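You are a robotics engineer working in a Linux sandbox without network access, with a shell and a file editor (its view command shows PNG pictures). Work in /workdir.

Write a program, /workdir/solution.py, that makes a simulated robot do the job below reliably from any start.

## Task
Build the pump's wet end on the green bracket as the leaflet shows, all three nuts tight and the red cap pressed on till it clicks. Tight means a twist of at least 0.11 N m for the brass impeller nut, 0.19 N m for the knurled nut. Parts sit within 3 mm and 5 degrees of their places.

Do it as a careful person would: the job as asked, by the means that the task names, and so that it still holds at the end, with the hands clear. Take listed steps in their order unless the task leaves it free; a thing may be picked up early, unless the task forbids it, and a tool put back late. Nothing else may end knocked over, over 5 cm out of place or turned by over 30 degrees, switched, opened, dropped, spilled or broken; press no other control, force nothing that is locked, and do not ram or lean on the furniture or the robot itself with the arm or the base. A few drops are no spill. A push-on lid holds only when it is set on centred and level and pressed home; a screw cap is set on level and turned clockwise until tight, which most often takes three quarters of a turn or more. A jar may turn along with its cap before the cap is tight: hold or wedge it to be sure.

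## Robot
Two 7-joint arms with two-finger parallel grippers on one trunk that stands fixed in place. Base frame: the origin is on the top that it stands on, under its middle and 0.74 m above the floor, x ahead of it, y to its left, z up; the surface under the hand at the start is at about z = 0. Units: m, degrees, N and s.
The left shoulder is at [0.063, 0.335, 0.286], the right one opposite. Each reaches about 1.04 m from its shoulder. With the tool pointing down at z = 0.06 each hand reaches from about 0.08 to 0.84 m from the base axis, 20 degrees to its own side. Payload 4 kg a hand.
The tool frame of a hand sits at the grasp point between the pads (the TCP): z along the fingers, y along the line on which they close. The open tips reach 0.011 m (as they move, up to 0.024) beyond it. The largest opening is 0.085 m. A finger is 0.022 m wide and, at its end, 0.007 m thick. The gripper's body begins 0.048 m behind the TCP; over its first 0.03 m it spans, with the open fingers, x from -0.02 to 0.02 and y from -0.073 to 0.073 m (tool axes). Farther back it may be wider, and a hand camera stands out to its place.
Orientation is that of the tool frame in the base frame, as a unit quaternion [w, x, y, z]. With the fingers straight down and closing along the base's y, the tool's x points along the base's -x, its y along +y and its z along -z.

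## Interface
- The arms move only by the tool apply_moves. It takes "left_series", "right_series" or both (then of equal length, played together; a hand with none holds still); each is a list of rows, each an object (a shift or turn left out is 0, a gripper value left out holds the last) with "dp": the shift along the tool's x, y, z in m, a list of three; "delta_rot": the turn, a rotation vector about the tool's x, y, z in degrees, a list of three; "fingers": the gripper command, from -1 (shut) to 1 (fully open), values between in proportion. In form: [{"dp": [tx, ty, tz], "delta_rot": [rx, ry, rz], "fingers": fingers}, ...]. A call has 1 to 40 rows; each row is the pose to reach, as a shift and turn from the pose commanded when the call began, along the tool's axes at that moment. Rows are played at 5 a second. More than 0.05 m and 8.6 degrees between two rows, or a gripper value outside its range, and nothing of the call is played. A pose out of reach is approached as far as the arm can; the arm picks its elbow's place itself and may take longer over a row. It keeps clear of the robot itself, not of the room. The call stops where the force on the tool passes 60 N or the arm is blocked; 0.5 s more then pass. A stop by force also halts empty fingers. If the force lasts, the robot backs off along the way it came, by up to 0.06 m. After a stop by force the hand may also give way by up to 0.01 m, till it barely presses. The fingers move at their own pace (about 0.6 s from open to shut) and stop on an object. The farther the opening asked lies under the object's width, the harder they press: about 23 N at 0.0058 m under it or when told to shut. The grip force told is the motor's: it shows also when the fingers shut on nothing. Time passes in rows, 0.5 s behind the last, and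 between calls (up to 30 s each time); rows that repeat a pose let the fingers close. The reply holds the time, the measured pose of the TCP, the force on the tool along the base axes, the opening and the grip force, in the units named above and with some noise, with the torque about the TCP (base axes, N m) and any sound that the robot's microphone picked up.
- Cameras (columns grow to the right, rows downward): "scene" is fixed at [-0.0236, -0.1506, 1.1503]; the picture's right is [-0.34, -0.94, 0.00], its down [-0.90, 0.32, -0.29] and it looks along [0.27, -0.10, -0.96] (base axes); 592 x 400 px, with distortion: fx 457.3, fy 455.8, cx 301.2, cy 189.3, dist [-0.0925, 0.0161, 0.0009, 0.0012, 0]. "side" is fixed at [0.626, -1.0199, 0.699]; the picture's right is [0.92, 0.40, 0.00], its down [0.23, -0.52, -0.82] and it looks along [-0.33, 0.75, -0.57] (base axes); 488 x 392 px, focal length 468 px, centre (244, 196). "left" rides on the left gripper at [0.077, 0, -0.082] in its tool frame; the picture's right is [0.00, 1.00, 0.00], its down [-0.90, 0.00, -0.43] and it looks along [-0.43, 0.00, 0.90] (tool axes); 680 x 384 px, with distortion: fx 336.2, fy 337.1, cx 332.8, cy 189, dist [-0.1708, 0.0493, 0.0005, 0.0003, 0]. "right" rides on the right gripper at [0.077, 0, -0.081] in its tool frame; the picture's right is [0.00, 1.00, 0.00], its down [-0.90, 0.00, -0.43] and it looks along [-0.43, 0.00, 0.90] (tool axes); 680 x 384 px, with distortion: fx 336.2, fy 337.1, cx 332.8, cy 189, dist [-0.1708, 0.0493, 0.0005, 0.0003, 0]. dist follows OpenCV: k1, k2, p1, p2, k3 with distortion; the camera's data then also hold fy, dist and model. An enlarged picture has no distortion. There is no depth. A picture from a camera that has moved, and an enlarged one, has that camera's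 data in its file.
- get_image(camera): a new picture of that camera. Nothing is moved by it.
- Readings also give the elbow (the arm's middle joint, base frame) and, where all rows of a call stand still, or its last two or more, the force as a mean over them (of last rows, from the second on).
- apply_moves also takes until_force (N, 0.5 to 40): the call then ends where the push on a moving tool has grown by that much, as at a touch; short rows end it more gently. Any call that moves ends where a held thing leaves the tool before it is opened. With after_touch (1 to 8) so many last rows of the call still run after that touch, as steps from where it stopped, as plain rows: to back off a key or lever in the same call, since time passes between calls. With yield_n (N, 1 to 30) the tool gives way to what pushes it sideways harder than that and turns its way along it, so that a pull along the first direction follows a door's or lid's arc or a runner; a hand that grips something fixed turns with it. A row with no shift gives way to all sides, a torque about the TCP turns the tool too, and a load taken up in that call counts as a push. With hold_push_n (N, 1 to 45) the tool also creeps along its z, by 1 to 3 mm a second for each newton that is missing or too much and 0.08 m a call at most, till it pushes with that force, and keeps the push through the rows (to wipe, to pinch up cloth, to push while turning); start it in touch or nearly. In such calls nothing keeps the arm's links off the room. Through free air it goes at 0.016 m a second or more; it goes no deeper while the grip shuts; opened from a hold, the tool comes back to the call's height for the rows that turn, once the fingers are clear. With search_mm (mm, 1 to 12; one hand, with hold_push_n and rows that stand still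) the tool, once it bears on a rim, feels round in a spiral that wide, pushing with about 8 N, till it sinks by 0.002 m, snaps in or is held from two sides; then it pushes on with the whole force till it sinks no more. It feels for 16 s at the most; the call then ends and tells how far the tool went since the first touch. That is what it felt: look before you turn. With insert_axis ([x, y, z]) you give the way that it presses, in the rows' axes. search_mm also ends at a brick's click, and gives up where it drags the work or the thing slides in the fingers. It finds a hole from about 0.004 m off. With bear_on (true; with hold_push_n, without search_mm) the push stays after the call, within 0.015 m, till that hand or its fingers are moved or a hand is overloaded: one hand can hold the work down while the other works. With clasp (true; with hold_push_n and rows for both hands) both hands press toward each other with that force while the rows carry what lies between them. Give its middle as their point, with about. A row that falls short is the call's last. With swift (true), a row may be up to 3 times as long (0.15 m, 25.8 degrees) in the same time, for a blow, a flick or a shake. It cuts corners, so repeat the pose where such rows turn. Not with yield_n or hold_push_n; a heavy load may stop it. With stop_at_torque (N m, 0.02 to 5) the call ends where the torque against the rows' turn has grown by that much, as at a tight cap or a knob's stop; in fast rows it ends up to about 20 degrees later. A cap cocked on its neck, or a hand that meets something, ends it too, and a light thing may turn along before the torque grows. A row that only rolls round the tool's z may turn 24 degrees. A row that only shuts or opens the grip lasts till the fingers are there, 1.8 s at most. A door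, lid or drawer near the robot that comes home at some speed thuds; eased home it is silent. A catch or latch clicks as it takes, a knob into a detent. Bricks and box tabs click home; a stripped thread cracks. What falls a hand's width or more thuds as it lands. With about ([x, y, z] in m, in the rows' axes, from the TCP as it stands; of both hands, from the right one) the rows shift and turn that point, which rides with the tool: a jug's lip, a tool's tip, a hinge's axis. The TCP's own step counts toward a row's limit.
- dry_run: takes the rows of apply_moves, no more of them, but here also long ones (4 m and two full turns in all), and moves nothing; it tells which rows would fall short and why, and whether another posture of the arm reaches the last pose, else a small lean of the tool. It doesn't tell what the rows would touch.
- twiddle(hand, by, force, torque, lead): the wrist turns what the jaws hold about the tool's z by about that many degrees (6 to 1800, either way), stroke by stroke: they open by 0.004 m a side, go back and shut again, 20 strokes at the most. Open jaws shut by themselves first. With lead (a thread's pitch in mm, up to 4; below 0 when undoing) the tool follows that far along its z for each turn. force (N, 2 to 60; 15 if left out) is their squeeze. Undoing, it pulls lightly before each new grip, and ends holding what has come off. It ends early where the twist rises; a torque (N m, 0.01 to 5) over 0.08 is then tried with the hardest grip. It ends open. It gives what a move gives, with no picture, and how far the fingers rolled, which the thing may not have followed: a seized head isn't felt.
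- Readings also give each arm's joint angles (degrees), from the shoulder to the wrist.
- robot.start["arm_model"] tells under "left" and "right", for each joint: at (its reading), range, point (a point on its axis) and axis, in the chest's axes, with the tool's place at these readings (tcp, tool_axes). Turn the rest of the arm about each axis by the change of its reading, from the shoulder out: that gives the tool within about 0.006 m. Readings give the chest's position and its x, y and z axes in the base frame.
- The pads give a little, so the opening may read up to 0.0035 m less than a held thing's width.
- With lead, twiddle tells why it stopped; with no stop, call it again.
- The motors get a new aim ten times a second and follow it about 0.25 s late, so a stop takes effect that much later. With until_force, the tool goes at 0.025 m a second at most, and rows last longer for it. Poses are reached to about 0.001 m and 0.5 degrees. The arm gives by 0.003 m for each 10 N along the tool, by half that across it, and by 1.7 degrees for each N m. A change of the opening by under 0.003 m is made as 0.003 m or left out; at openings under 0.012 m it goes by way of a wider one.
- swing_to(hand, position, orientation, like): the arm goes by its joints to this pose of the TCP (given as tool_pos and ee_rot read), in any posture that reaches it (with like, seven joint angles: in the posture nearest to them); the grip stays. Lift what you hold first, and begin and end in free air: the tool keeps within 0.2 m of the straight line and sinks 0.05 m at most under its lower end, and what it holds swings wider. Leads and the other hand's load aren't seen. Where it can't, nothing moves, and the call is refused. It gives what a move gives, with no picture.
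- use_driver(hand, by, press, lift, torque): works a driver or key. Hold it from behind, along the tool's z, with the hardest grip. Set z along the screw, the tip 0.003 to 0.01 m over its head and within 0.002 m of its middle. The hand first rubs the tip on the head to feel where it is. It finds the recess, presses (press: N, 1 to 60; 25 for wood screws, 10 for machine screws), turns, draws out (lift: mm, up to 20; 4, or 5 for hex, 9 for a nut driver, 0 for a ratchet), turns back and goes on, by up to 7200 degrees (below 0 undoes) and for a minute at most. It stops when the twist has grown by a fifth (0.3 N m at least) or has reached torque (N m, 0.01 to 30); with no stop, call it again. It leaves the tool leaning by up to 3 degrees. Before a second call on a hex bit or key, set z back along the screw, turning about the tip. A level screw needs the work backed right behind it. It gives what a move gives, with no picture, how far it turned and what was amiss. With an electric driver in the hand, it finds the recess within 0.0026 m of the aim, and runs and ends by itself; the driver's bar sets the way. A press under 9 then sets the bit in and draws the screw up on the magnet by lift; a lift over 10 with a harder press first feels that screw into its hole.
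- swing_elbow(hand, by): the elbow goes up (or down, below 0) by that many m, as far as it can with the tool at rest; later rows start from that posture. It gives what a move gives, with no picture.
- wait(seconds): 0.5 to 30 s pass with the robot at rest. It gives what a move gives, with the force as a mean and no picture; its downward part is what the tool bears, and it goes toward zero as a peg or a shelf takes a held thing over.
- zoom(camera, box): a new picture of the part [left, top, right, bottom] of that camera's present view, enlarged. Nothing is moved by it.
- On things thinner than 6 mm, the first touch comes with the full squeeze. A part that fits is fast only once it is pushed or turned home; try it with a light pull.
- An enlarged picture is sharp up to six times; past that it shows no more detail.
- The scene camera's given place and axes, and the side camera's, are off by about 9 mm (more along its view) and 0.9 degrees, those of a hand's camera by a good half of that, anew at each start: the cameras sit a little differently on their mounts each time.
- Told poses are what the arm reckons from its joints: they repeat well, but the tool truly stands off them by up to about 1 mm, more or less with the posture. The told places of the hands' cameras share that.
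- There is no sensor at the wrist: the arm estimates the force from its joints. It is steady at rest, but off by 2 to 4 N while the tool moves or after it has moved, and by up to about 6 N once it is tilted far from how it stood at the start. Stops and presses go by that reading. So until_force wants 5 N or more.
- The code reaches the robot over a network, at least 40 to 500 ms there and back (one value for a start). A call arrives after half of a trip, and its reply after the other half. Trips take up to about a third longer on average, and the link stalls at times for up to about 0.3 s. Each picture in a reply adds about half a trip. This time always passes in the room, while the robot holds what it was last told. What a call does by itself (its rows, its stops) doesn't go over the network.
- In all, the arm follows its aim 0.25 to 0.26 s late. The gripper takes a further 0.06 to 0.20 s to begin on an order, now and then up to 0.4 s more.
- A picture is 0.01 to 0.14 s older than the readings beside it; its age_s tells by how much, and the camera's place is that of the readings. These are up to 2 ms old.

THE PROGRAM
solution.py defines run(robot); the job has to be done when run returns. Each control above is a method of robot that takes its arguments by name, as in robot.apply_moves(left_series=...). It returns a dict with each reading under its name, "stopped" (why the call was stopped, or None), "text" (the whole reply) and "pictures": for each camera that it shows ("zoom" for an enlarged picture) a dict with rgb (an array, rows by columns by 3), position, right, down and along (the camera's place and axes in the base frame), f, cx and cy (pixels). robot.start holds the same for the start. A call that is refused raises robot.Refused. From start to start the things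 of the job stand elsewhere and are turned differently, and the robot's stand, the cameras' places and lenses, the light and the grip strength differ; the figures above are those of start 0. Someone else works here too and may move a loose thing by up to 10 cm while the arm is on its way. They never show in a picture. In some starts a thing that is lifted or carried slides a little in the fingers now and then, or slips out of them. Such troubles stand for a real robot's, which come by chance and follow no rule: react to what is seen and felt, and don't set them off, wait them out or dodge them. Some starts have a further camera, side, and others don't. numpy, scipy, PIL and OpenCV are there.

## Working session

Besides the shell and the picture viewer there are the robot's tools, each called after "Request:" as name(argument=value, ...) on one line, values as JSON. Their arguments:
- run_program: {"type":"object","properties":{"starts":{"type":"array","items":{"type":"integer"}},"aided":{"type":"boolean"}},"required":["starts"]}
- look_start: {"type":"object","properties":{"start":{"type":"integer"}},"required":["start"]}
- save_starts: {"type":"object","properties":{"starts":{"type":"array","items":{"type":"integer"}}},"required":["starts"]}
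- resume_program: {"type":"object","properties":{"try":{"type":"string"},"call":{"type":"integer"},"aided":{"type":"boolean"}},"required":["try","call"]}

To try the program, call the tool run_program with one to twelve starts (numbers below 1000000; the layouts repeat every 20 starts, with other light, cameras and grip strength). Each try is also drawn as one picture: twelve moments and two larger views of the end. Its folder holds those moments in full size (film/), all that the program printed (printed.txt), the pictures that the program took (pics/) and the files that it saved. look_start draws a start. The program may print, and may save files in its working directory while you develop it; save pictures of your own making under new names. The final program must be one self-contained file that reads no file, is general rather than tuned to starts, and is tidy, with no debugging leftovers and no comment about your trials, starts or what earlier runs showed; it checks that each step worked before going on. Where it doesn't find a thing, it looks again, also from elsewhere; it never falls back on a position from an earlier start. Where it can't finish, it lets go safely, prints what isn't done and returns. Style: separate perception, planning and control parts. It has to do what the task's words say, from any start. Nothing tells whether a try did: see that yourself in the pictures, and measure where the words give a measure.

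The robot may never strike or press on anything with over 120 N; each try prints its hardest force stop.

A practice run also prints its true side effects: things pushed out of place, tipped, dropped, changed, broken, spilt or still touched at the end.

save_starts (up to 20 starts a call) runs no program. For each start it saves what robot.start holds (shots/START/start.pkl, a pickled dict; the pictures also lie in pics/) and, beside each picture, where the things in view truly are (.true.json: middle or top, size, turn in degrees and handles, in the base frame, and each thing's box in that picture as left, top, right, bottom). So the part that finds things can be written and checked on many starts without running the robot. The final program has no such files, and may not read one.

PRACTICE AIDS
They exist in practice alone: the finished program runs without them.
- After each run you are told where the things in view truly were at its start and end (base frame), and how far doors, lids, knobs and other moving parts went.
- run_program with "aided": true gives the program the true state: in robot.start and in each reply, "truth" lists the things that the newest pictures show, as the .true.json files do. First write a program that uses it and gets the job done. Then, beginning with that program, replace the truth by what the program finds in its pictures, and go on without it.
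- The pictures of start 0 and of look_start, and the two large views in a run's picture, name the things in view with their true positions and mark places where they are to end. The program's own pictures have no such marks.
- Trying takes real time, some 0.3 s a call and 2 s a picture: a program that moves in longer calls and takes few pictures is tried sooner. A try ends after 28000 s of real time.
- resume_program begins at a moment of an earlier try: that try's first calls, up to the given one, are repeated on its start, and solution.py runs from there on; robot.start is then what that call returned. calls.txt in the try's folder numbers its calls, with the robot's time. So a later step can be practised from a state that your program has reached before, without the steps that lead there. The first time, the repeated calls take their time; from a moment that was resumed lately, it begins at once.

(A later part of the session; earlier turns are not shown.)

View /workdir/runs/015_start12/film.png

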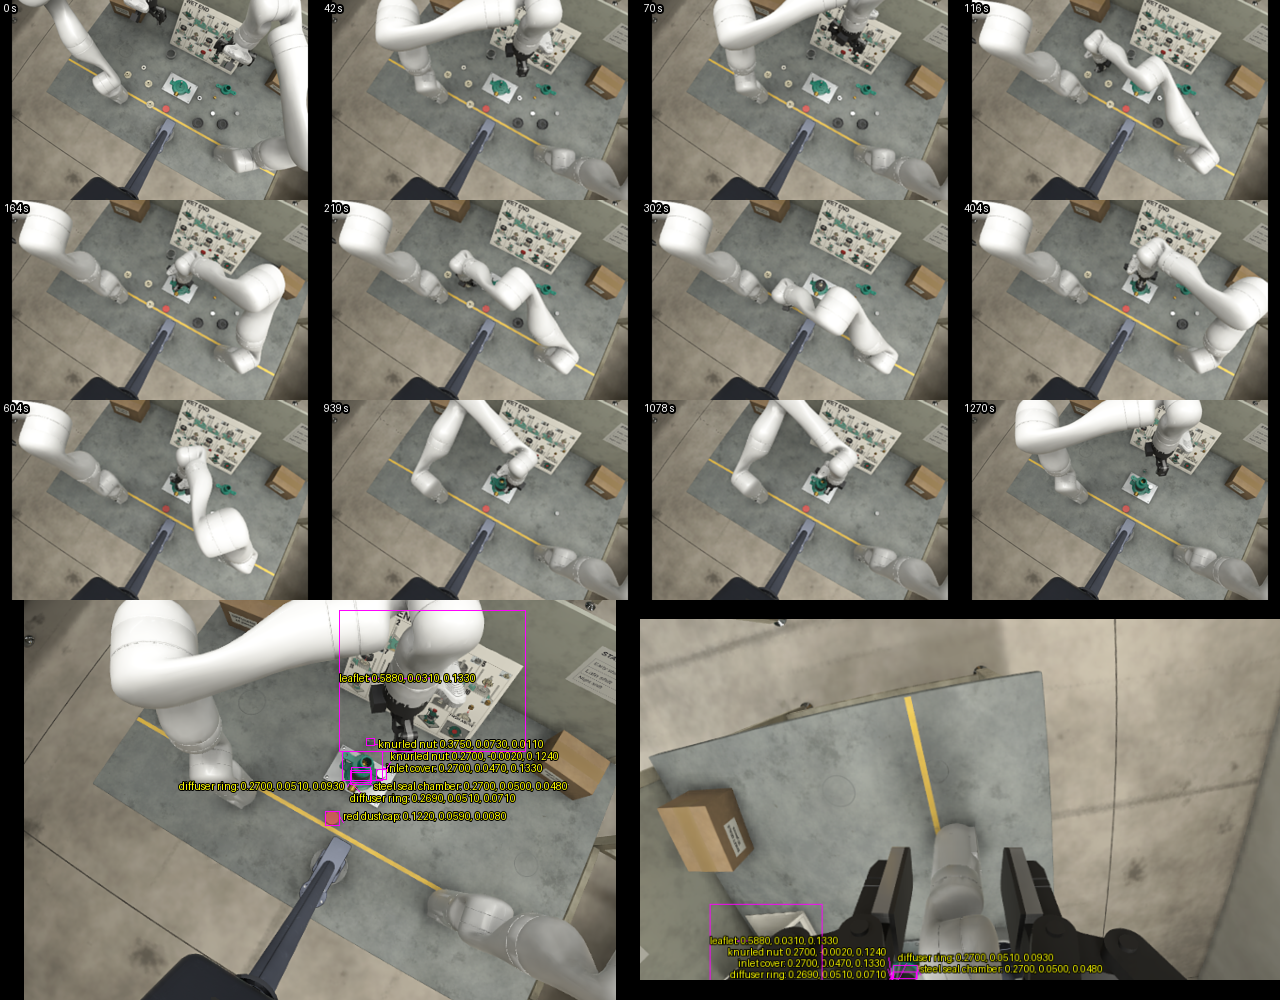

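```bash
cd /workdir; ls; wc -l src/*.py dev/*; cat src/a_*.py src/b_*.py
```

```text
__pycache__
dev
pics
runs
shots
solution.py
src
start0
tmp
   191 src/a_geometry.py
   175 src/b_catalogue.py
   198 src/c_vision.py
   205 src/d_finding.py
   295 src/e_planning.py
   162 src/f_hands.py
   199 src/g_crew.py
   214 src/h_job.py
    77 dev/base.py
     9 dev/build.sh
    15 dev/cal1.py
    41 dev/cal2.py
    41 dev/cal2b.py
    26 dev/cal3.py
    27 dev/cal4.py
    24 dev/cal5.py
     5 dev/cal6.py
    26 dev/cam.py
    24 dev/dbg.py
    17 dev/e1.py
     9 dev/ed.py
    28 dev/edge.py
    97 dev/foot.py
    21 dev/gather.py
    37 dev/ov.py
    26 dev/p1.py
    14 dev/p2.py
    25 dev/p3.py
    31 dev/p4.py
    99 dev/p5.py
    38 dev/p5run.py
    12 dev/probe.py
    10 dev/r1.py
    23 dev/r2.py
    30 dev/r3.py
     8 dev/r4.py
    20 dev/t1.py
    14 dev/t2.py
    21 dev/t3.py
    15 dev/t4.py
     3 dev/tr.sh
     7 dev/truth.py
     8 dev/v1.py
    19 dev/w1.py
    26 dev/w2.py
    22 dev/w3.py
  2634 total
"""Builds the pump's wet end on the green bracket, in the order that the leaflet gives.

The file has five parts: geometry, the catalogue of parts, perception, planning and control.
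Lengths are in metres and angles in degrees, unless a name or a comment says otherwise.
"""
from dataclasses import dataclass
from functools import lru_cache
from itertools import combinations, product

import cv2
import numpy as np
from scipy.optimize import least_squares
from scipy.spatial.transform import Rotation

MM = 0.001
UP = np.array([0.0, 0.0, 1.0])
SIDES = ("left", "right")


# ======================================================================================
# Geometry
# ======================================================================================

def wrap(angle, period=360.0):
    """The equivalent angle that is nearest to zero."""
    return (angle + period / 2) % period - period / 2


def heading(vector):
    return float(np.degrees(np.arctan2(vector[1], vector[0])))


def direction(angle):
    return np.array([np.cos(np.radians(angle)), np.sin(np.radians(angle)), 0.0])


def turn(rotvec):
    """The matrix of a rotation vector in degrees."""
    return cv2.Rodrigues(np.radians(np.asarray(rotvec, float)))[0]


def rotvec_of(matrix):
    return Rotation.from_matrix(matrix).as_rotvec(degrees=True)


def nearest_rotation(matrix):
    u, _, vt = np.linalg.svd(np.asarray(matrix, float))
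    return u @ vt


def length(vector):
    return float(np.linalg.norm(vector))


class Pose:
    """A frame: its origin p and its axes, the columns of R."""

    def __init__(self, p=(0.0, 0.0, 0.0), R=np.eye(3)):
        self.p, self.R = np.array(p, float), np.array(R, float)

    @staticmethod
    def upright(p, yaw=0.0):
        return Pose(p, turn(UP * yaw))

    @staticmethod
    def tool(p, yaw, lean=0.0):
        """A tool that points down, its camera behind it as seen along yaw, leaning about its closing line."""
        return Pose(p, turn(UP * yaw) @ turn([0, 180 + lean, 0]))

    def __matmul__(self, other):
        return Pose(self.p + self.R @ other.p, self.R @ other.R)

    def inverse(self):
        return Pose(-self.R.T @ self.p, self.R.T)

    def out(self, points):
        """Points of this frame, given in its parent."""
        return np.asarray(points, float) @ self.R.T + self.p

    def into(self, points):
        """Points of the parent, given in this frame."""
        return (np.asarray(points, float) - self.p) @ self.R

    def shifted(self, by):
        return Pose(self.p + by, self.R)

    def at_height(self, z):
        return Pose([self.p[0], self.p[1], z], self.R)

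    def nudged(self, step):
        """Moved by three shifts (mm) and three turns (degrees) along its own axes."""
        return self @ Pose(np.asarray(step[:3]) * MM, turn(step[3:6]))

    @property
    def yaw(self):
        return heading(self.R[:, 1]) - 90.0

    @property
    def tilt(self):
        return float(np.degrees(np.arccos(np.clip(self.R[2, 2], -1, 1))))


def box_points(low, high, spacing=np.inf):
    """A grid of points that fills a box; only its corners if no spacing is given."""
    axes = [np.linspace(a, b, max(2, int(np.ceil(abs(b - a) / spacing)) + 1)) for a, b in zip(low, high)]
    return np.stack(np.meshgrid(*axes), -1).reshape(-1, 3)


def ring_points(radius, height, count=24):
    return np.array([direction(360 * i / count) * radius + UP * height for i in range(count)])


class Shape:
    """The edges that a thing shows to a camera and the upright tubes that make its body (given in mm)."""

    def __init__(self):
        self.points, self.tangents = np.zeros((0, 3)), np.zeros((0, 3))
        self.flanks, self.tubes = [], []

    def _add(self, points, tangents):
        self.points = np.vstack([self.points, points * MM])
        self.tangents = np.vstack([self.tangents, tangents])
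        return self

    def arc(self, r, z, start, end, at=(0, 0)):
        count = int(np.clip(r * 4, 24, 72) * (end - start) / 360)
        a = np.radians(start + (np.arange(count) + 0.5) * (end - start) / count)
        return self._add(np.c_[at[0] + r * np.cos(a), at[1] + r * np.sin(a), np.full(count, z)],
                         np.c_[-np.sin(a), np.cos(a), np.zeros(count)])

    def circle(self, r, z, at=(0, 0)):
        return self.arc(r, z, 0, 360, at)

    def line(self, a, b, count):
        a, b = np.array(a, float), np.array(b, float)
        share = (np.arange(count)[:, None] + 1) / (count + 1)
        return self._add(a + share * (b - a), np.tile((b - a) / length(b - a), (count, 1)))

    def hexagon(self, across_flats, z, count=6):
        """A regular hexagon with a corner on the x axis."""
        corners = [direction(60 * i) * across_flats / np.sqrt(3) + UP * z for i in range(7)]
        for a, b in zip(corners, corners[1:]):
            self.line(a, b, count)
        return self

    def flank(self, r, z0, z1, count, at=(0, 0)):
        """The two outlines of an upright cylinder."""
        self.flanks.append((np.array(at) * MM, r * MM, np.linspace(z0, z1, count) * MM))
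        return self

    def tube(self, inner, outer, z0, z1, at=(0, 0)):
        self.tubes.append(np.array([*at, inner, outer, z0, z1]) * MM)
        return self

    def among(self, others):
        """The same edges, hidden also by other shapes, each given with its upright pose in this one's frame."""
        shape = Shape()
        shape.points, shape.tangents, shape.flanks = self.points, self.tangents, self.flanks
        shape.tubes = self.tubes + [np.r_[pose.out([*tube[:2], 0])[:2], tube[2:4], tube[4:] + pose.p[2]]
                                    for other, pose in others for tube in other.tubes]
        return shape

    def hides(self, points, eye, margin=0.3 * MM):
        """Whether the body stands between each point and the eye."""
        ray = eye - points
        rise = np.where(np.abs(ray[:, 2]) < 1e-9, 1e-9, ray[:, 2])
        flat = ray[:, :2]
        hidden = np.zeros(len(points), bool)
        for x, y, inner, outer, z0, z1 in self.tubes:
            span = np.clip([(z0 + margin - points[:, 2]) / rise, (z1 - margin - points[:, 2]) / rise], 0, 1)
            first, last = span.min(0), span.max(0)
            start = points[:, :2] - [x, y]
            closest = np.clip(-(start * flat).sum(1) / ((flat ** 2).sum(1) + 1e-12), first, last)
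            near, at_first, at_last = (np.linalg.norm(start + flat * t[:, None], axis=1) for t in (closest, first, last))
            in_wall = np.maximum(at_first, at_last) > inner + margin if inner else True
            hidden |= (last > first) & (near < outer - margin) & in_wall
        return hidden

    def edges_seen_from(self, eye):
        points, tangents = [self.points], [self.tangents]
        for at, r, heights in self.flanks:
            toward = eye[:2] - at
            spread = np.degrees(np.arccos(min(1.0, r / max(length(toward), 1e-9))))
            for angle in (heading(toward) - spread, heading(toward) + spread):
                points.append(np.r_[at, 0] + direction(angle) * r + heights[:, None] * UP)
                tangents.append(np.tile(UP, (len(heights), 1)))
        points, tangents = np.vstack(points), np.vstack(tangents)
        seen = ~self.hides(points, eye)
        return points[seen], tangents[seen]


# ======================================================================================
# Catalogue: the parts, the bracket and the gripper
# ======================================================================================

@dataclass(frozen=True, eq=False)
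class Kind:
    """A kind of part. Its frame stands under its middle, at its foot."""
    name: str
    shape: Shape
    rings: tuple         # (radius, height) of the circles that give it away from afar
    face: tuple          # (radius, height) of a ring on its top that shows its colour
    colour: str
    radius: float
    height: float
    grip_width: float
    grip_level: float    # how far above its foot the finger tips end
    period: float = 0.0  # the turn after which it fits again; 0 if it is round
    bore: tuple = None   # (radius, height) of a hole that tells it from a part that looks like it
    faint: bool = False  # whether it may hardly stand out from the bench

    @property
    def pillars(self):
        """Its body as upright cylinders: x, y, radius and top."""
        return [(x, y, outer, top) for x, y, _, outer, _, top in self.shape.tubes]

    @property
    def hull(self):
        """Points all round its body."""
        return np.vstack([ring_points(outer, z, 12) + [x, y, 0] for x, y, _, outer, *ends in self.shape.tubes for z in ends])


def metres(*values):
    return tuple(np.array(values) * MM)


STUD_OFFSET = 52 * MM
STUD_TOP = 130 * MM
SHAFT_TOP = 136 * MM


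def cover_shape():
    shape = Shape().circle(12.7, 54).circle(17, 53.4).circle(30, 13.5).tube(12.7, 17, 0, 54).tube(12.7, 30, 0, 13.5)
    for sign in (1, -1):
        ear = (52 * sign, 0)
        shape.circle(3.7, 16, ear).arc(11, 15.5, 90 - 90 * sign - 115, 90 - 90 * sign + 115, ear)
        shape.tube(3.7, 11, 6, 15.5, ear).tube(0, 9, 6, 14.5, (37 * sign, 0))
        for y in (9, -9):
            shape.line((30 * sign, y, 14.5), (45 * sign, y, 14.5), 6)
    return shape.flank(17, 20, 50, 6)


def brass_nut_shape():
    shape = Shape().hexagon(16, 12).hexagon(16, 0).circle(7.4, 14).tube(0, 8, 0, 12).tube(0, 7.4, 12, 14)
    for i in range(6):
        corner = direction(60 * i) * 16 / np.sqrt(3)
        shape.line(corner, corner + UP * 12, 4)
    return shape


def knurled_nut_shape():
    """The flat lands of its 24 teeth, on the top face, under the chamfer and at the lower end."""
    shape = Shape().tube(0, 11.6, 5, 17).tube(0, 12.3, 5, 16).tube(0, 7, 0, 5)
    for r, z in ((11.6, 17), (12.45, 16), (12.45, 5)):
        for tooth in range(0, 360, 15):
            shape.line(direction(tooth - 3.75) * r + UP * z, direction(tooth + 3.75) * r + UP * z, 2)
    return shape


def bracket_shape():
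    """The bracket on its plate. Its x axis runs through the studs, and the brass outlet points along its -y."""
    shape = Shape().circle(39.3, 33.8).circle(46.3, 12.4).circle(23, 36).circle(3, 136).circle(4, 134.3)
    shape.tube(0, 39.3, 12, 33.8).tube(0, 46.3, 9, 12.4).tube(0, 5.5, 34, 124).tube(0, 4, 124, 134.3)
    corners = [(89.3, 59.3, 9.4), (-89.3, 59.3, 9.4), (-89.3, -59.3, 9.4), (89.3, -59.3, 9.4)]
    for a, b in zip(corners, corners[1:] + corners[:1]):
        shape.line(a, b, 30)
    for stud in ((52, 0), (-52, 0)):
        shape.flank(3, 45, 126, 16, stud).circle(1.9, 130, stud).tube(0, 3, 30, 129, stud).tube(0, 12, 20, 32, stud)
    return shape.flank(4, 126, 134, 5).tube(0, 13, 10, 34, (0, -48))


BRACKET = Kind("bracket", bracket_shape(), metres((39.3, 33.8), (24, 35)), metres(32, 34), "green", 108 * MM, SHAFT_TOP,
               0, 0, 360)
CERAMIC = Kind("ceramic seal ring",
               Shape().circle(6.5, 8.9).circle(13, 8.7).circle(13, 5).circle(13.1, 0).tube(6.4, 13, 0, 8.9),
               metres((6.5, 8.9), (13, 8.7)), metres(9.8, 9), "plain", 13 * MM, 9 * MM, 26 * MM, 1.5 * MM,
               bore=(6.5, 8.9))
SPRING = Kind("spring seal",
              Shape().circle(6.3, 16.5).circle(12, 16.4).circle(11.9, 0).tube(6.3, 11.9, 0, 16.5),
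              metres((6.3, 16.5), (12, 16.4)), metres(9.3, 16.5), "plain", 12 * MM, 16.5 * MM, 24 * MM, 2 * MM,
              bore=(6.3, 16.5))
CHAMBER = Kind("seal chamber",
               Shape().circle(22.6, 26.8).circle(30, 23.7).circle(30, 0).circle(26, 24).flank(30, 3, 21, 5)
               .tube(22.6, 30, 0, 23.7).tube(22.6, 25, 23, 26.8),
               metres((22.6, 26.8), (30, 23.7)), metres(28, 24), "plain", 30 * MM, 27 * MM, 60 * MM, 14 * MM)
IMPELLER = Kind("impeller",
                Shape().circle(9.5, 21.7).circle(21.9, 2).hexagon(10.6, 22).tube(5.3, 9.5, 0, 22).tube(5.3, 21.9, 0, 2),
                metres((9.5, 21.7), (21.9, 2)), metres(7.8, 22), "plain", 22 * MM, 22 * MM, 19 * MM, 11.5 * MM, 60)
DIFFUSER = Kind("diffuser ring",
                Shape().circle(22.6, 24.7).circle(30, 21.9).circle(30, 0).circle(26, 22).circle(11.7, 15.9)
                .flank(30, 3, 19, 5).tube(22.6, 30, 0, 21.9).tube(22.6, 25, 21, 24.7),
                metres((30, 21.9), (11.7, 15.9)), metres(28, 22), "plain", 30 * MM, 25 * MM, 60 * MM, 12.5 * MM,
                bore=(11.7, 15.9))
BRASS_NUT = Kind("brass nut", brass_nut_shape(),
                 metres((7.4, 14), (8.6, 10)), metres(4.5, 15.5), "brass", 9.2 * MM, 16.5 * MM, 16 * MM, 2 * MM, 60)
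COVER = Kind("inlet cover", cover_shape(),
             metres((12.7, 54), (30, 13.5)), metres(15, 54), "green", 63 * MM, 54 * MM, 34 * MM, 30 * MM, 180)
KNURLED_NUT = Kind("knurled nut", knurled_nut_shape(),
                   metres((11.8, 16.5), (12.2, 5)), metres(7, 17), "plain", 12.5 * MM, 17 * MM, 24.8 * MM, 8 * MM, 15,
                   faint=True)
CAP = Kind("red cap",
           Shape().circle(20.2, 14.3).circle(20.3, 0).flank(20.3, 2, 12, 4).tube(0, 20.2, 0, 14.3),
           metres((20.2, 14.3),), metres(12, 15), "red", 20.5 * MM, 15 * MM, 40.5 * MM, 3 * MM)

PARTS = (CERAMIC, SPRING, CHAMBER, IMPELLER, DIFFUSER, BRASS_NUT, COVER, KNURLED_NUT, CAP)


@dataclass(frozen=True, eq=False)
class Step:
    """A step of the leaflet: a part, and its seat in the bracket's frame."""
    kind: Kind
    seat: Pose
    pitch: float = 0.0   # of a nut's thread, in mm
    torque: float = 0.0  # the twist from which a nut counts as tight, in N m


def seat_at(x, z, yaw=0.0):
    return Pose.upright([x * MM, 0, z * MM], yaw)


STEPS = (Step(CERAMIC, seat_at(0, 34)),
         Step(SPRING, seat_at(0, 43)),
         Step(CHAMBER, seat_at(0, 34)),
         Step(IMPELLER, seat_at(0, 59.5, 30)),
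         Step(DIFFUSER, seat_at(0, 58)),
         Step(IMPELLER, seat_at(0, 81.5, 30)),
         Step(DIFFUSER, seat_at(0, 80)),
         Step(IMPELLER, seat_at(0, 103.5, 30)),
         Step(BRASS_NUT, seat_at(0, 125), pitch=1.25, torque=0.11),
         Step(COVER, seat_at(0, 102)),
         Step(KNURLED_NUT, seat_at(52, 117.3), pitch=1.0, torque=0.19),
         Step(KNURLED_NUT, seat_at(-52, 117.3), pitch=1.0, torque=0.19),
         Step(CAP, seat_at(0, 144)))

# The leaflet's frame stands under its middle, with x along its foot and y toward its back.
LEAFLET_SIZE = np.array([0.42, 0.193, 0.265])
# The wall with its sign rises right behind the leaflet, and cartons line the wall on both sides.
CARTON_CORNER = np.array([0.37, -0.09, 0.125])
PLATE_SIZE = np.array([0.18, 0.12, 0.012])

FINGER_WIDTH = 22 * MM
WIDEST = 85 * MM
PALM_BEHIND_TCP = 48 * MM
HAND_BOXES = (((-0.02, -0.073, -0.078), (0.02, 0.073, -PALM_BEHIND_TCP)),  # the gripper's knuckles
              ((-0.038, -0.045, -0.15), (0.038, 0.045, -0.078)),           # its body
              ((0.038, -0.03, -0.125), (0.115, 0.03, -0.065)),             # the camera
              ((0.038, -0.055, -0.2), (0.1, 0.055, -0.125)),               # the housing over it
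              ((-0.04, -0.04, -0.35), (0.04, 0.04, -0.15)))                # the wrist


def tip_reach(opening):
    """How far the finger tips stand beyond the TCP; they swing back as they open."""
    return float(np.interp(opening, metres(0, 12, 26, 42, 60, 72, 85), metres(24.2, 24.2, 23.7, 22.2, 18.9, 15.7, 11.2)))


def finger_boxes(opening):
    """The pads and their links, as boxes (low corner, high corner) in the tool frame."""
    tip, half, boxes = tip_reach(opening), opening / 2, []
    for x, y0, y1, z0, z1 in ((FINGER_WIDTH / 2, half, half + 8 * MM, tip - 38 * MM, tip),
                              (8 * MM, half + 8 * MM, half + 14 * MM, tip - 38 * MM, tip - 6 * MM),
                              (14 * MM, half, half + 22 * MM, tip - 52 * MM, tip - 32 * MM),
                              (19 * MM, half, max(half + 30 * MM, 62 * MM), -PALM_BEHIND_TCP, tip - 44 * MM)):
        boxes += [((-x, sign * y0, z0), (x, sign * y1, z1)) for sign in (1, -1)]
    return boxes
```

```bash
cd /workdir; cat src/c_*.py src/d_*.py
```

```text
# ======================================================================================
# Perception: pictures, and fitting shapes to their edges
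# ======================================================================================

class Lens:
    """Maps points in a camera's frame to pixels."""

    def __init__(self, picture):
        self.focal = np.array([picture["f"], picture.get("fy", picture["f"])], float)
        self.centre = np.array([picture["cx"], picture["cy"]], float) - 0.5
        self.bend = np.array(picture.get("dist", np.zeros(5)), float)
        self.size = np.array(picture["rgb"].shape[1::-1])

    def pixels(self, points):
        depth = np.maximum(points[..., 2], 1e-3)
        x, y = np.clip(points[..., 0] / depth, -3, 3), np.clip(points[..., 1] / depth, -3, 3)
        if self.bend.any():
            k1, k2, p1, p2, k3 = self.bend
            r2 = np.minimum(x * x + y * y, 2.5)
            gain = 1 + r2 * (k1 + r2 * (k2 + r2 * k3))
            x, y = (x * gain + 2 * p1 * x * y + p2 * (r2 + 2 * x * x), y * gain + p1 * (r2 + 2 * y * y) + 2 * p2 * x * y)
        return np.stack([x, y], -1) * self.focal + self.centre

    def holds(self, pixels, border=2):
        return ((pixels >= border) & (pixels <= self.size - 1 - border)).all(-1)


def told_camera(picture):
    return Pose(picture["position"], nearest_rotation(np.c_[picture["right"], picture["down"], picture["along"]]))


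def sample(image, pixels):
    """The image's values at any array of pixel positions."""
    flat = pixels.reshape(-1, 2).astype(np.float32)
    count, width = len(flat), 1024
    flat = np.vstack([flat, np.zeros((width - count % width, 2), np.float32)]).reshape(-1, width, 2)
    values = cv2.remap(image, flat, None, cv2.INTER_LINEAR, borderMode=cv2.BORDER_REPLICATE)
    return values.reshape(-1, *image.shape[2:])[:count].reshape(*pixels.shape[:-1], *image.shape[2:])


def edge_field(tone, floor):
    """Per pixel, the direction of its edge as a doubled angle, of length 1 where the contrast is well over floor."""
    gx, gy = (cv2.Sobel(tone, cv2.CV_32F, *order, ksize=3, scale=1 / 8) for order in ((1, 0), (0, 1)))
    xx, xy, yy = (gx * gx).sum(-1), (gx * gy).sum(-1), (gy * gy).sum(-1)
    return np.dstack([xx - yy, 2 * xy]) / (xx + yy + floor ** 2)[..., None]


class View:
    """A picture with the pose of its camera, the pose of the tool that carried it, and what hides the scene."""

    def __init__(self, picture, camera, tool=None):
        self.rgb, self.lens, self.camera, self.tool = picture["rgb"], Lens(picture), camera, tool
        self.clear = np.ones(self.rgb.shape[:2], np.uint8)
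        self._tones, self._fields = {}, {}

    def pixels(self, points):
        return self.lens.pixels(self.camera.into(points))

    def scale(self, point):
        """Pixels to the metre at that point."""
        return self.lens.focal[0] / max(self.camera.into(point)[2], 1e-3)

    def cover(self, points):
        """Marks the picture as blocked inside the outline of these points."""
        ahead = points[self.camera.into(points)[:, 2] > 0.01]
        if len(ahead) >= 3:
            outline = cv2.convexHull(np.clip(self.pixels(ahead), -20000, 20000).astype(np.int32))
            cv2.fillConvexPoly(self.clear, outline, 0)

    def shows(self, pixels):
        return self.lens.holds(pixels) & (sample(self.clear, pixels) > 0)

    def colours(self, points):
        """The colours of those of the points that are in sight."""
        pixels = self.pixels(points)
        return sample(self.rgb, pixels)[self.shows(pixels)].astype(float)

    def tone(self, blur=1.0):
        """The smoothed picture, its shadows lifted so that edges count alike in light and dark."""
        if blur not in self._tones:
            self._tones[blur] = cv2.GaussianBlur(16 * np.sqrt(self.rgb.astype(np.float32) + 4), (0, 0), blur)
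        return self._tones[blur]

    def field(self, blur=1.0):
        if blur not in self._fields:
            self._fields[blur] = edge_field(self.tone(blur), 3.5 / blur)
        return self._fields[blur]

    def edges(self, shape, pose):
        """The shape's edge points that are in sight: in its own frame, as pixels, and their normals in the picture."""
        points, tangents = shape.edges_seen_from(pose.into(self.camera.p))
        pixels = self.pixels(pose.out(points))
        along = self.pixels(pose.out(points + tangents * 0.1 * MM)) - pixels
        along /= np.linalg.norm(along, axis=1, keepdims=True) + 1e-12
        seen = self.shows(pixels)
        return points[seen], pixels[seen], (along[:, ::-1] * [-1, 1])[seen]

    def agreement(self, pixels, normals, blur=1.0):
        """From 0 to 1: how clearly an edge with each normal runs through each pixel."""
        doubled = np.stack([normals[:, 0] ** 2 - normals[:, 1] ** 2, 2 * normals[:, 0] * normals[:, 1]], -1)
        return np.clip((sample(self.field(blur), pixels) * doubled).sum(-1), 0, 1) ** 3

    def nearest_edges(self, pixels, normals, reach):
        """How far along each normal the likeliest edge lies (pixels), and a weight for it."""
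        steps = np.arange(-np.ceil(reach) - 1.5, np.ceil(reach) + 1.6, 0.5)
        track = pixels[:, None] + normals[:, None] * steps[:, None]
        sideways = (normals[:, ::-1] * [-1, 1])[:, None]
        profile = sum(sample(self.tone(), track + sideways * k) for k in (-1.5, 0, 1.5)) / 3
        slope, steps = np.linalg.norm(profile[:, 2:] - profile[:, :-2], axis=-1), steps[1:-1]
        peak = (slope[:, 1:-1] >= slope[:, :-2]) & (slope[:, 1:-1] > slope[:, 2:])
        worth = peak * slope[:, 1:-1] / (slope[:, 1:-1] + 8) * np.exp(-(steps[1:-1] / reach) ** 2)
        rows, best = np.arange(len(pixels)), worth.argmax(1) + 1
        before, top, after = (slope[rows, best + k] for k in (-1, 0, 1))
        offset = steps[best] + 0.25 * np.clip((before - after) / np.minimum(before - 2 * top + after, -1e-6), -1, 1)
        return offset, (worth.max(1) > 0) * self.agreement(pixels + normals * offset[:, None], normals)


def match_score(views, shape, pose):
    """From 0 to 1: the share of the shape's edges in sight that the pictures bear out."""
    scores = []
    for view in views:
        _, pixels, normals = view.edges(shape, pose)
        slack = max(0.6, 0.2 * MM * view.scale(pose.p))
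        scores.append(np.max([view.agreement(pixels + normals * k * slack, normals) for k in (-1, 0, 1)], axis=0))
    scores = np.concatenate(scores)
    return float(scores.sum() / max(len(scores), 0.3 * len(shape.points) * len(views)))


def best_of(views, shape, pose, shifts, turns=(0.0,), grain=0.5 * MM):
    """The pose that fits best among the given shifts (parent frame) and turns about the shape's own axis."""
    best, best_score = pose, -1.0
    for angle in turns:
        turned, scores = pose.nudged([0, 0, 0, 0, 0, angle]), np.zeros(len(shifts))
        for view in views:
            points, _, normals = view.edges(shape, turned)
            if len(points):
                blur = max(1.0, round(0.6 * grain * view.scale(pose.p)))
                pixels = view.pixels(turned.out(points) + shifts[:, None])
                scores += (view.agreement(pixels, normals, blur) * view.shows(pixels)).mean(1)
        if scores.max() > best_score:
            best, best_score = turned.shifted(shifts[scores.argmax()]), scores.max()
    return best


def shift_grid(span, step, axes=np.eye(3)[:2]):
    """Shifts of up to span along the two axes."""
    ticks = np.arange(-round(span / step), round(span / step) + 1) * step
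    return np.stack(np.meshgrid(ticks, ticks), -1).reshape(-1, 2) @ axes


def refine(views, shape, pose, slack, reaches=(1.2, 0.6, 0.4)):
    """Draws the shape onto the nearest edges, looking as far as each reach (mm) in turn.

    slack says how far each of the pose's three shifts (mm) and turns (degrees) may be off; 0 holds one fixed.
    """
    slack = np.array(slack, float)
    free, step = np.flatnonzero(slack), np.zeros(6)
    for reach in reaches:
        pairs = []
        for view in views:
            points, pixels, normals = view.edges(shape, pose.nudged(step))
            if len(points):
                scale = view.scale(pose.p) * MM
                offset, weight = view.nearest_edges(pixels, normals, max(1.5, reach * scale))
                spread = max(0.5, scale * max(0.12, reach / 4))
                pairs.append((view, points, pixels + normals * offset[:, None], normals / spread, weight))
        if not pairs:
            break

        def misses(step):
            moved = pose.nudged(step)
            return np.concatenate([((v.pixels(moved.out(p)) - goal) * n).sum(1) for v, p, goal, n, _ in pairs])

        weights, miss = np.concatenate([pair[-1] for pair in pairs]), misses(step)
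        slopes = np.stack([(misses(step + 0.01 * np.eye(6)[i]) - miss) / 0.01 for i in free], 1)
        change = np.zeros(len(free))
        for _ in range(8):
            trust = 0.25 * weights / (1 + (miss + slopes @ change) ** 2)
            normal = slopes.T @ (slopes * trust[:, None]) + np.diag(slack[free] ** -2)
            change = -np.linalg.solve(normal, slopes.T @ (trust * miss) + step[free] / slack[free] ** 2)
        step[free] += change
    return pose.nudged(step)


def zoom_box(pixels, size, most=6.0):
    """The part of a picture, shaped like the whole, that holds these pixels and is enlarged so many times at most."""
    low, high = pixels.min(0), pixels.max(0)
    half = size / 2 * np.clip(((high - low) / size).max(), 1 / most, 1)
    middle = np.clip((low + high) / 2, half, size - half)
    return [int(round(value)) for value in (*(middle - half), *(middle + half))]


def tile_boxes(size, share=0.58):
    """Four overlapping parts that make up a picture."""
    (w, h), (x, y) = np.round(size * share), size - np.round(size * share)
    return [[int(left), int(top), int(left + w), int(top + h)] for top in (0, y) for left in (0, x)]


# ======================================================================================
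# Perception: finding the bracket, the parts and the furniture
# ======================================================================================

@dataclass(eq=False)
class Thing:
    kind: Kind
    pose: Pose
    score: float = 0.0


def has_colour(colours, name):
    """Which of the RGB values pass for the named colour, whatever the light."""
    r, g, b = np.moveaxis(np.asarray(colours, float) + 2, -1, 0)
    high, low = np.maximum(np.maximum(r, g), b), np.minimum(np.minimum(r, g), b)
    return {"green": lambda: (g > 1.13 * r) & (g > 0.95 * b) & (b > r),
            "red": lambda: (r > 1.35 * g) & (r > 1.35 * b) & (g < 1.3 * b),
            "brass": lambda: (r > 1.35 * b) & (g > 1.2 * b) & (r > 0.98 * g),
            "plain": lambda: high < 1.6 * low}[name]()


def colour_share(view, kind, pose):
    colours = view.colours(pose.out(ring_points(*kind.face)))
    return float(has_colour(colours, kind.colour).mean()) if len(colours) >= 6 else 0.0


class TopView:
    """A picture laid out on a level plane, in which level circles are round and can be searched for."""
    HEIGHT = 16 * MM

    def __init__(self, view, spread=1.15):
        self.view, self.eye = view, view.camera.p
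        far = spread * self.eye[2]
        ground = np.r_[self.eye[:2], self.HEIGHT] + shift_grid(far, far / 40)
        ground = ground[view.lens.holds(view.pixels(ground))]
        self.empty = len(ground) < 4
        if self.empty:
            return
        self.step = max(0.7 * MM, 0.9 / view.scale(ground.mean(0)))
        self.origin = ground[:, :2].min(0) - far / 40
        xs, ys = (np.arange(a, b, self.step) for a, b in zip(self.origin, ground[:, :2].max(0) + far / 40))
        pixels = view.pixels(np.stack(np.meshgrid(xs, ys, [self.HEIGHT]), -1)[:, :, 0])
        shown = cv2.erode(view.shows(pixels).astype(np.uint8), np.ones((3, 3), np.uint8))
        self.field = edge_field(sample(view.tone(0.8), pixels), 3.5) * shown[..., None]

    def ring_scores(self, radius, height):
        """For each cell, how well a circle over it, at that height, is borne out."""
        grow = (self.eye[2] - self.HEIGHT) / (self.eye[2] - height)
        cells = radius * grow / self.step
        y, x = np.mgrid[-int(cells) - 2:int(cells) + 3, -int(cells) - 2:int(cells) + 3]
        band, angle = np.clip(1.2 - np.abs(np.hypot(x, y) - cells), 0, 1), 2 * np.arctan2(y, x)
        scores = sum(cv2.filter2D(self.field[..., i], -1, band * wave / band.sum(), borderType=cv2.BORDER_CONSTANT)
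                     for i, wave in enumerate((np.cos(angle), np.sin(angle))))
        shift = (self.eye[:2] - self.origin) / self.step * (1 - grow)
        return cv2.warpAffine(scores, np.c_[np.eye(2) * grow, shift], scores.shape[::-1],
                              flags=cv2.INTER_LINEAR | cv2.WARP_INVERSE_MAP)

    def candidates(self, kind, least, most=5):
        """Where a part of this kind may stand, going by its circles and its colour."""
        if self.empty:
            return []
        scores = np.mean([self.ring_scores(*ring) for ring in kind.rings], axis=0)
        window = np.ones((int(kind.rings[0][0] / self.step) * 2 + 1,) * 2, np.uint8)
        rows, columns = np.nonzero((scores > least) & (scores >= cv2.dilate(scores, window)))
        things = [Thing(kind, Pose([*(self.origin + self.step * np.array([c, r])), 0]), float(scores[r, c]))
                  for r, c in zip(rows, columns)]
        things = sorted(things, key=lambda thing: -thing.score)[:40]
        return [thing for thing in things if colour_share(self.view, kind, thing.pose) > 0.5][:most]


def fit_standing(views, kind, near, span=3 * MM):
    """The part, standing upright within span of a pose, as the pictures show it."""
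    grain = max(0.4 * MM, span / 12, 0.7 / views[0].scale(near.p))
    pose = best_of(views, kind.shape, near, shift_grid(span, grain), grain=grain)
    if kind.period:
        turns = np.arange(0, kind.period, min(4.0, kind.period / 6))
        pose = best_of(views, kind.shape, pose, shift_grid(3 * grain, grain), turns, grain)
    pose = refine(views, kind.shape, pose, [2, 2, 0.7, 0, 0, 4 if kind.period else 0])
    return Thing(kind, pose, match_score(views, kind.shape, pose))


LOOK_ALIKES = ((CERAMIC, SPRING, KNURLED_NUT), (CHAMBER, DIFFUSER))


def is_borne_out(view, thing):
    """Whether the view shows the part's edges and its bore."""
    kind = thing.kind
    if thing.score < (0.28 if kind.faint else 0.42):
        return False
    return not kind.bore or match_score([view], Shape().circle(*kind.bore), thing.pose) > 0.25


def recognise(view, guesses, span=4 * MM):
    """The part that stands where the guesses say, be it of their kinds or one that looks like them; or None."""
    places = {guess.kind: guess.pose for guess in guesses[::-1]}
    for guess, family in product(guesses, LOOK_ALIKES):
        if guess.kind in family:
            places = {**dict.fromkeys(family, guess.pose), **places}
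    fits = [fit_standing([view], kind, pose, span) for kind, pose in places.items()]
    fits = [fit for fit in fits if is_borne_out(view, fit)]
    return max(fits, key=lambda fit: fit.score + 0.25 * bool(fit.kind.bore), default=None)


def fit_bracket(view, near):
    """The bracket near a place, or None. The brass outlet tells its front from its back."""
    grain = max(1.5 * MM, 1 / view.scale(near.p))
    pose = best_of([view], BRACKET.shape, near, shift_grid(2 * grain, grain), np.arange(0, 180, 2.0), 2 * grain)
    pose = refine([view], BRACKET.shape, pose, [5, 5, 10, 1, 1, 3], (4, 2, 1))
    pose = Pose.upright(pose.p * [1, 1, 0] + (view.camera.p - pose.p) * [1, 1, 0] * pose.p[2] / -view.camera.p[2], pose.yaw)
    outlet = box_points((-0.008, -0.056, 0.03), (0.008, -0.044, 0.03), 0.004)
    choices = [pose, pose.nudged([0, 0, 0, 0, 0, 180])]
    brass = [has_colour(view.colours(choice.out(outlet)), "brass").sum() / len(outlet) for choice in choices]
    if max(brass) < 0.25 + min(brass):
        return None
    pose = choices[int(np.argmax(brass))]
    fitted = refine([view], BRACKET.shape, pose, [5, 5, 10, 1, 1, 3], (2, 1))
    return Thing(BRACKET, pose, match_score([view], BRACKET.shape, fitted))


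def find_bracket(views):
    """The bracket's pose as the best of these views shows it, or None."""
    found = [fit_bracket(view, near.pose) for view in views for near in TopView(view).candidates(BRACKET, 0.2, 3)]
    found = [thing for thing in found if thing and thing.score > 0.35]
    return max(found, key=lambda thing: thing.score).pose if found else None


def fit_bracket_closely(view, shape, near, span):
    """The bracket within span of a pose, free to seem tilted and raised, as it does to a camera that sits askew."""
    pose = best_of([view], shape, near, shift_grid(span, span / 20), np.arange(-4, 5, 2), span / 15)
    pose = refine([view], shape, pose, [4, 4, 5, 1.5, 1.5, 2], (3, 2, 1.2, 0.6, 0.4))
    return Thing(BRACKET, pose, match_score([view], shape, pose))


def refit_bracket(view, shape, known):
    """The bracket's pose that puts the tip of its shaft where this view has it."""
    pose = refine([view], shape, known, [1, 1, 0.5, 0.2, 0.2, 0.3])
    if match_score([view], shape, pose) < 0.35:
        return known
    return Pose.upright(pose.out(UP * SHAFT_TOP) * [1, 1, 0], pose.yaw)


def fit_held(view, thing):
    """A part in the fingers as the view shows it, given the pose in the tool frame that it had before."""
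    kind, before = thing.kind, view.tool @ thing.pose
    pose = best_of([view], kind.shape, before, shift_grid(3 * MM, 0.4 * MM))
    pose = refine([view], kind.shape, pose, [2, 2, 1, 2, 2, 3 if kind.period else 0])
    return Thing(kind, view.tool.inverse() @ pose, match_score([view], kind.shape, pose))


def fit_seated(view, kind, seat, others):
    """A part at or above its seat as the view shows it; others are the things round it."""
    shape = kind.shape.among([(other.kind.shape, seat.inverse() @ other.pose) for other in others])
    heights = np.arange(-4, max(20, (SHAFT_TOP - seat.p[2]) / MM), 0.5)[:, None] * MM * UP
    turns = np.arange(0, kind.period, kind.period / 12) if kind in (BRASS_NUT, KNURLED_NUT) else (0.0,)
    pose = best_of([view], shape, seat, heights, turns, MM)
    pose = refine([view], shape, pose, [0.4, 0.4, 2, 1, 1, 3 if kind.period else 0])
    return Thing(kind, pose, match_score([view], shape, pose))


def fit_leaflet(views, near, span, turns):
    """The leaflet near a pose, by its outline, which is brighter inside than outside; with a score from 0 to 1."""
    half, depth, top = LEAFLET_SIZE * [0.5, 0.5, 1]
    slope = np.array([0, 2 * depth, top]) / np.hypot(2 * depth, top)
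    rim, inward = [], []
    for share in np.linspace(0.03, 0.97, 20):
        x, rise = half * (2 * share - 1), np.array([0, depth * (2 * share - 1), top * share])
        rim += [[x, -depth, 0], [x, depth, top], rise - [half, 0, 0], rise + [half, 0, 0]]
        inward += [slope, -slope, [1, 0, 0], [-1, 0, 0]]
    rim, inward = np.array(rim), np.array(inward) * 0.005
    step = max(0.003, span / 30)
    shifts, best, best_score = shift_grid(span, step, near.R.T[:2]), near, -1.0
    shifts = shifts[np.abs(shifts @ near.R[:, 1]) <= max(span / 2, 0.03)]
    greys = [view.tone().mean(-1) for view in views]
    for angle in turns:
        pose, total, count = near.nudged([0, 0, 0, 0, 0, angle]), 0.0, 0.0
        for view, grey in zip(views, greys):
            inside, outside = (view.pixels(pose.out(rim + sign * inward) + shifts[:, None]) for sign in (1, -1))
            shown = view.shows(inside) & view.shows(outside)
            total = total + (np.tanh((sample(grey, inside) - sample(grey, outside)) / 30) * shown).sum(1)
            count = count + shown.sum(1)
        scores = total / np.maximum(count, len(rim) / 2)
        if scores.max() > best_score:
            best, best_score = pose.shifted(shifts[scores.argmax()]), float(scores.max())
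    return best, best_score


def solve_mount(sightings, bracket):
    """How a hand's camera truly sits, and where that hand finds the bracket.

    Each sighting is the camera's told pose and the bracket's pose in the camera's frame.
    """
    marks = box_points((-0.05, -0.04, 0.02), (0.05, 0.04, 0.12))

    def unpack(x):
        return Pose().nudged(x[:6]), bracket.nudged([*x[6:9], 0, 0, x[9]])

    def misses(x):
        mount, place = unpack(x)
        gaps = [((told @ mount @ seen).out(marks) - place.out(marks)).ravel() / MM for told, seen in sightings]
        return np.concatenate(gaps + [x[:3] / 10, x[3:6] / 1.5, [place.p[2] / (0.5 * MM)]])

    answer = least_squares(misses, np.zeros(10))
    return *unpack(answer.x), float(np.sqrt(np.mean(answer.fun ** 2))) * MM
```

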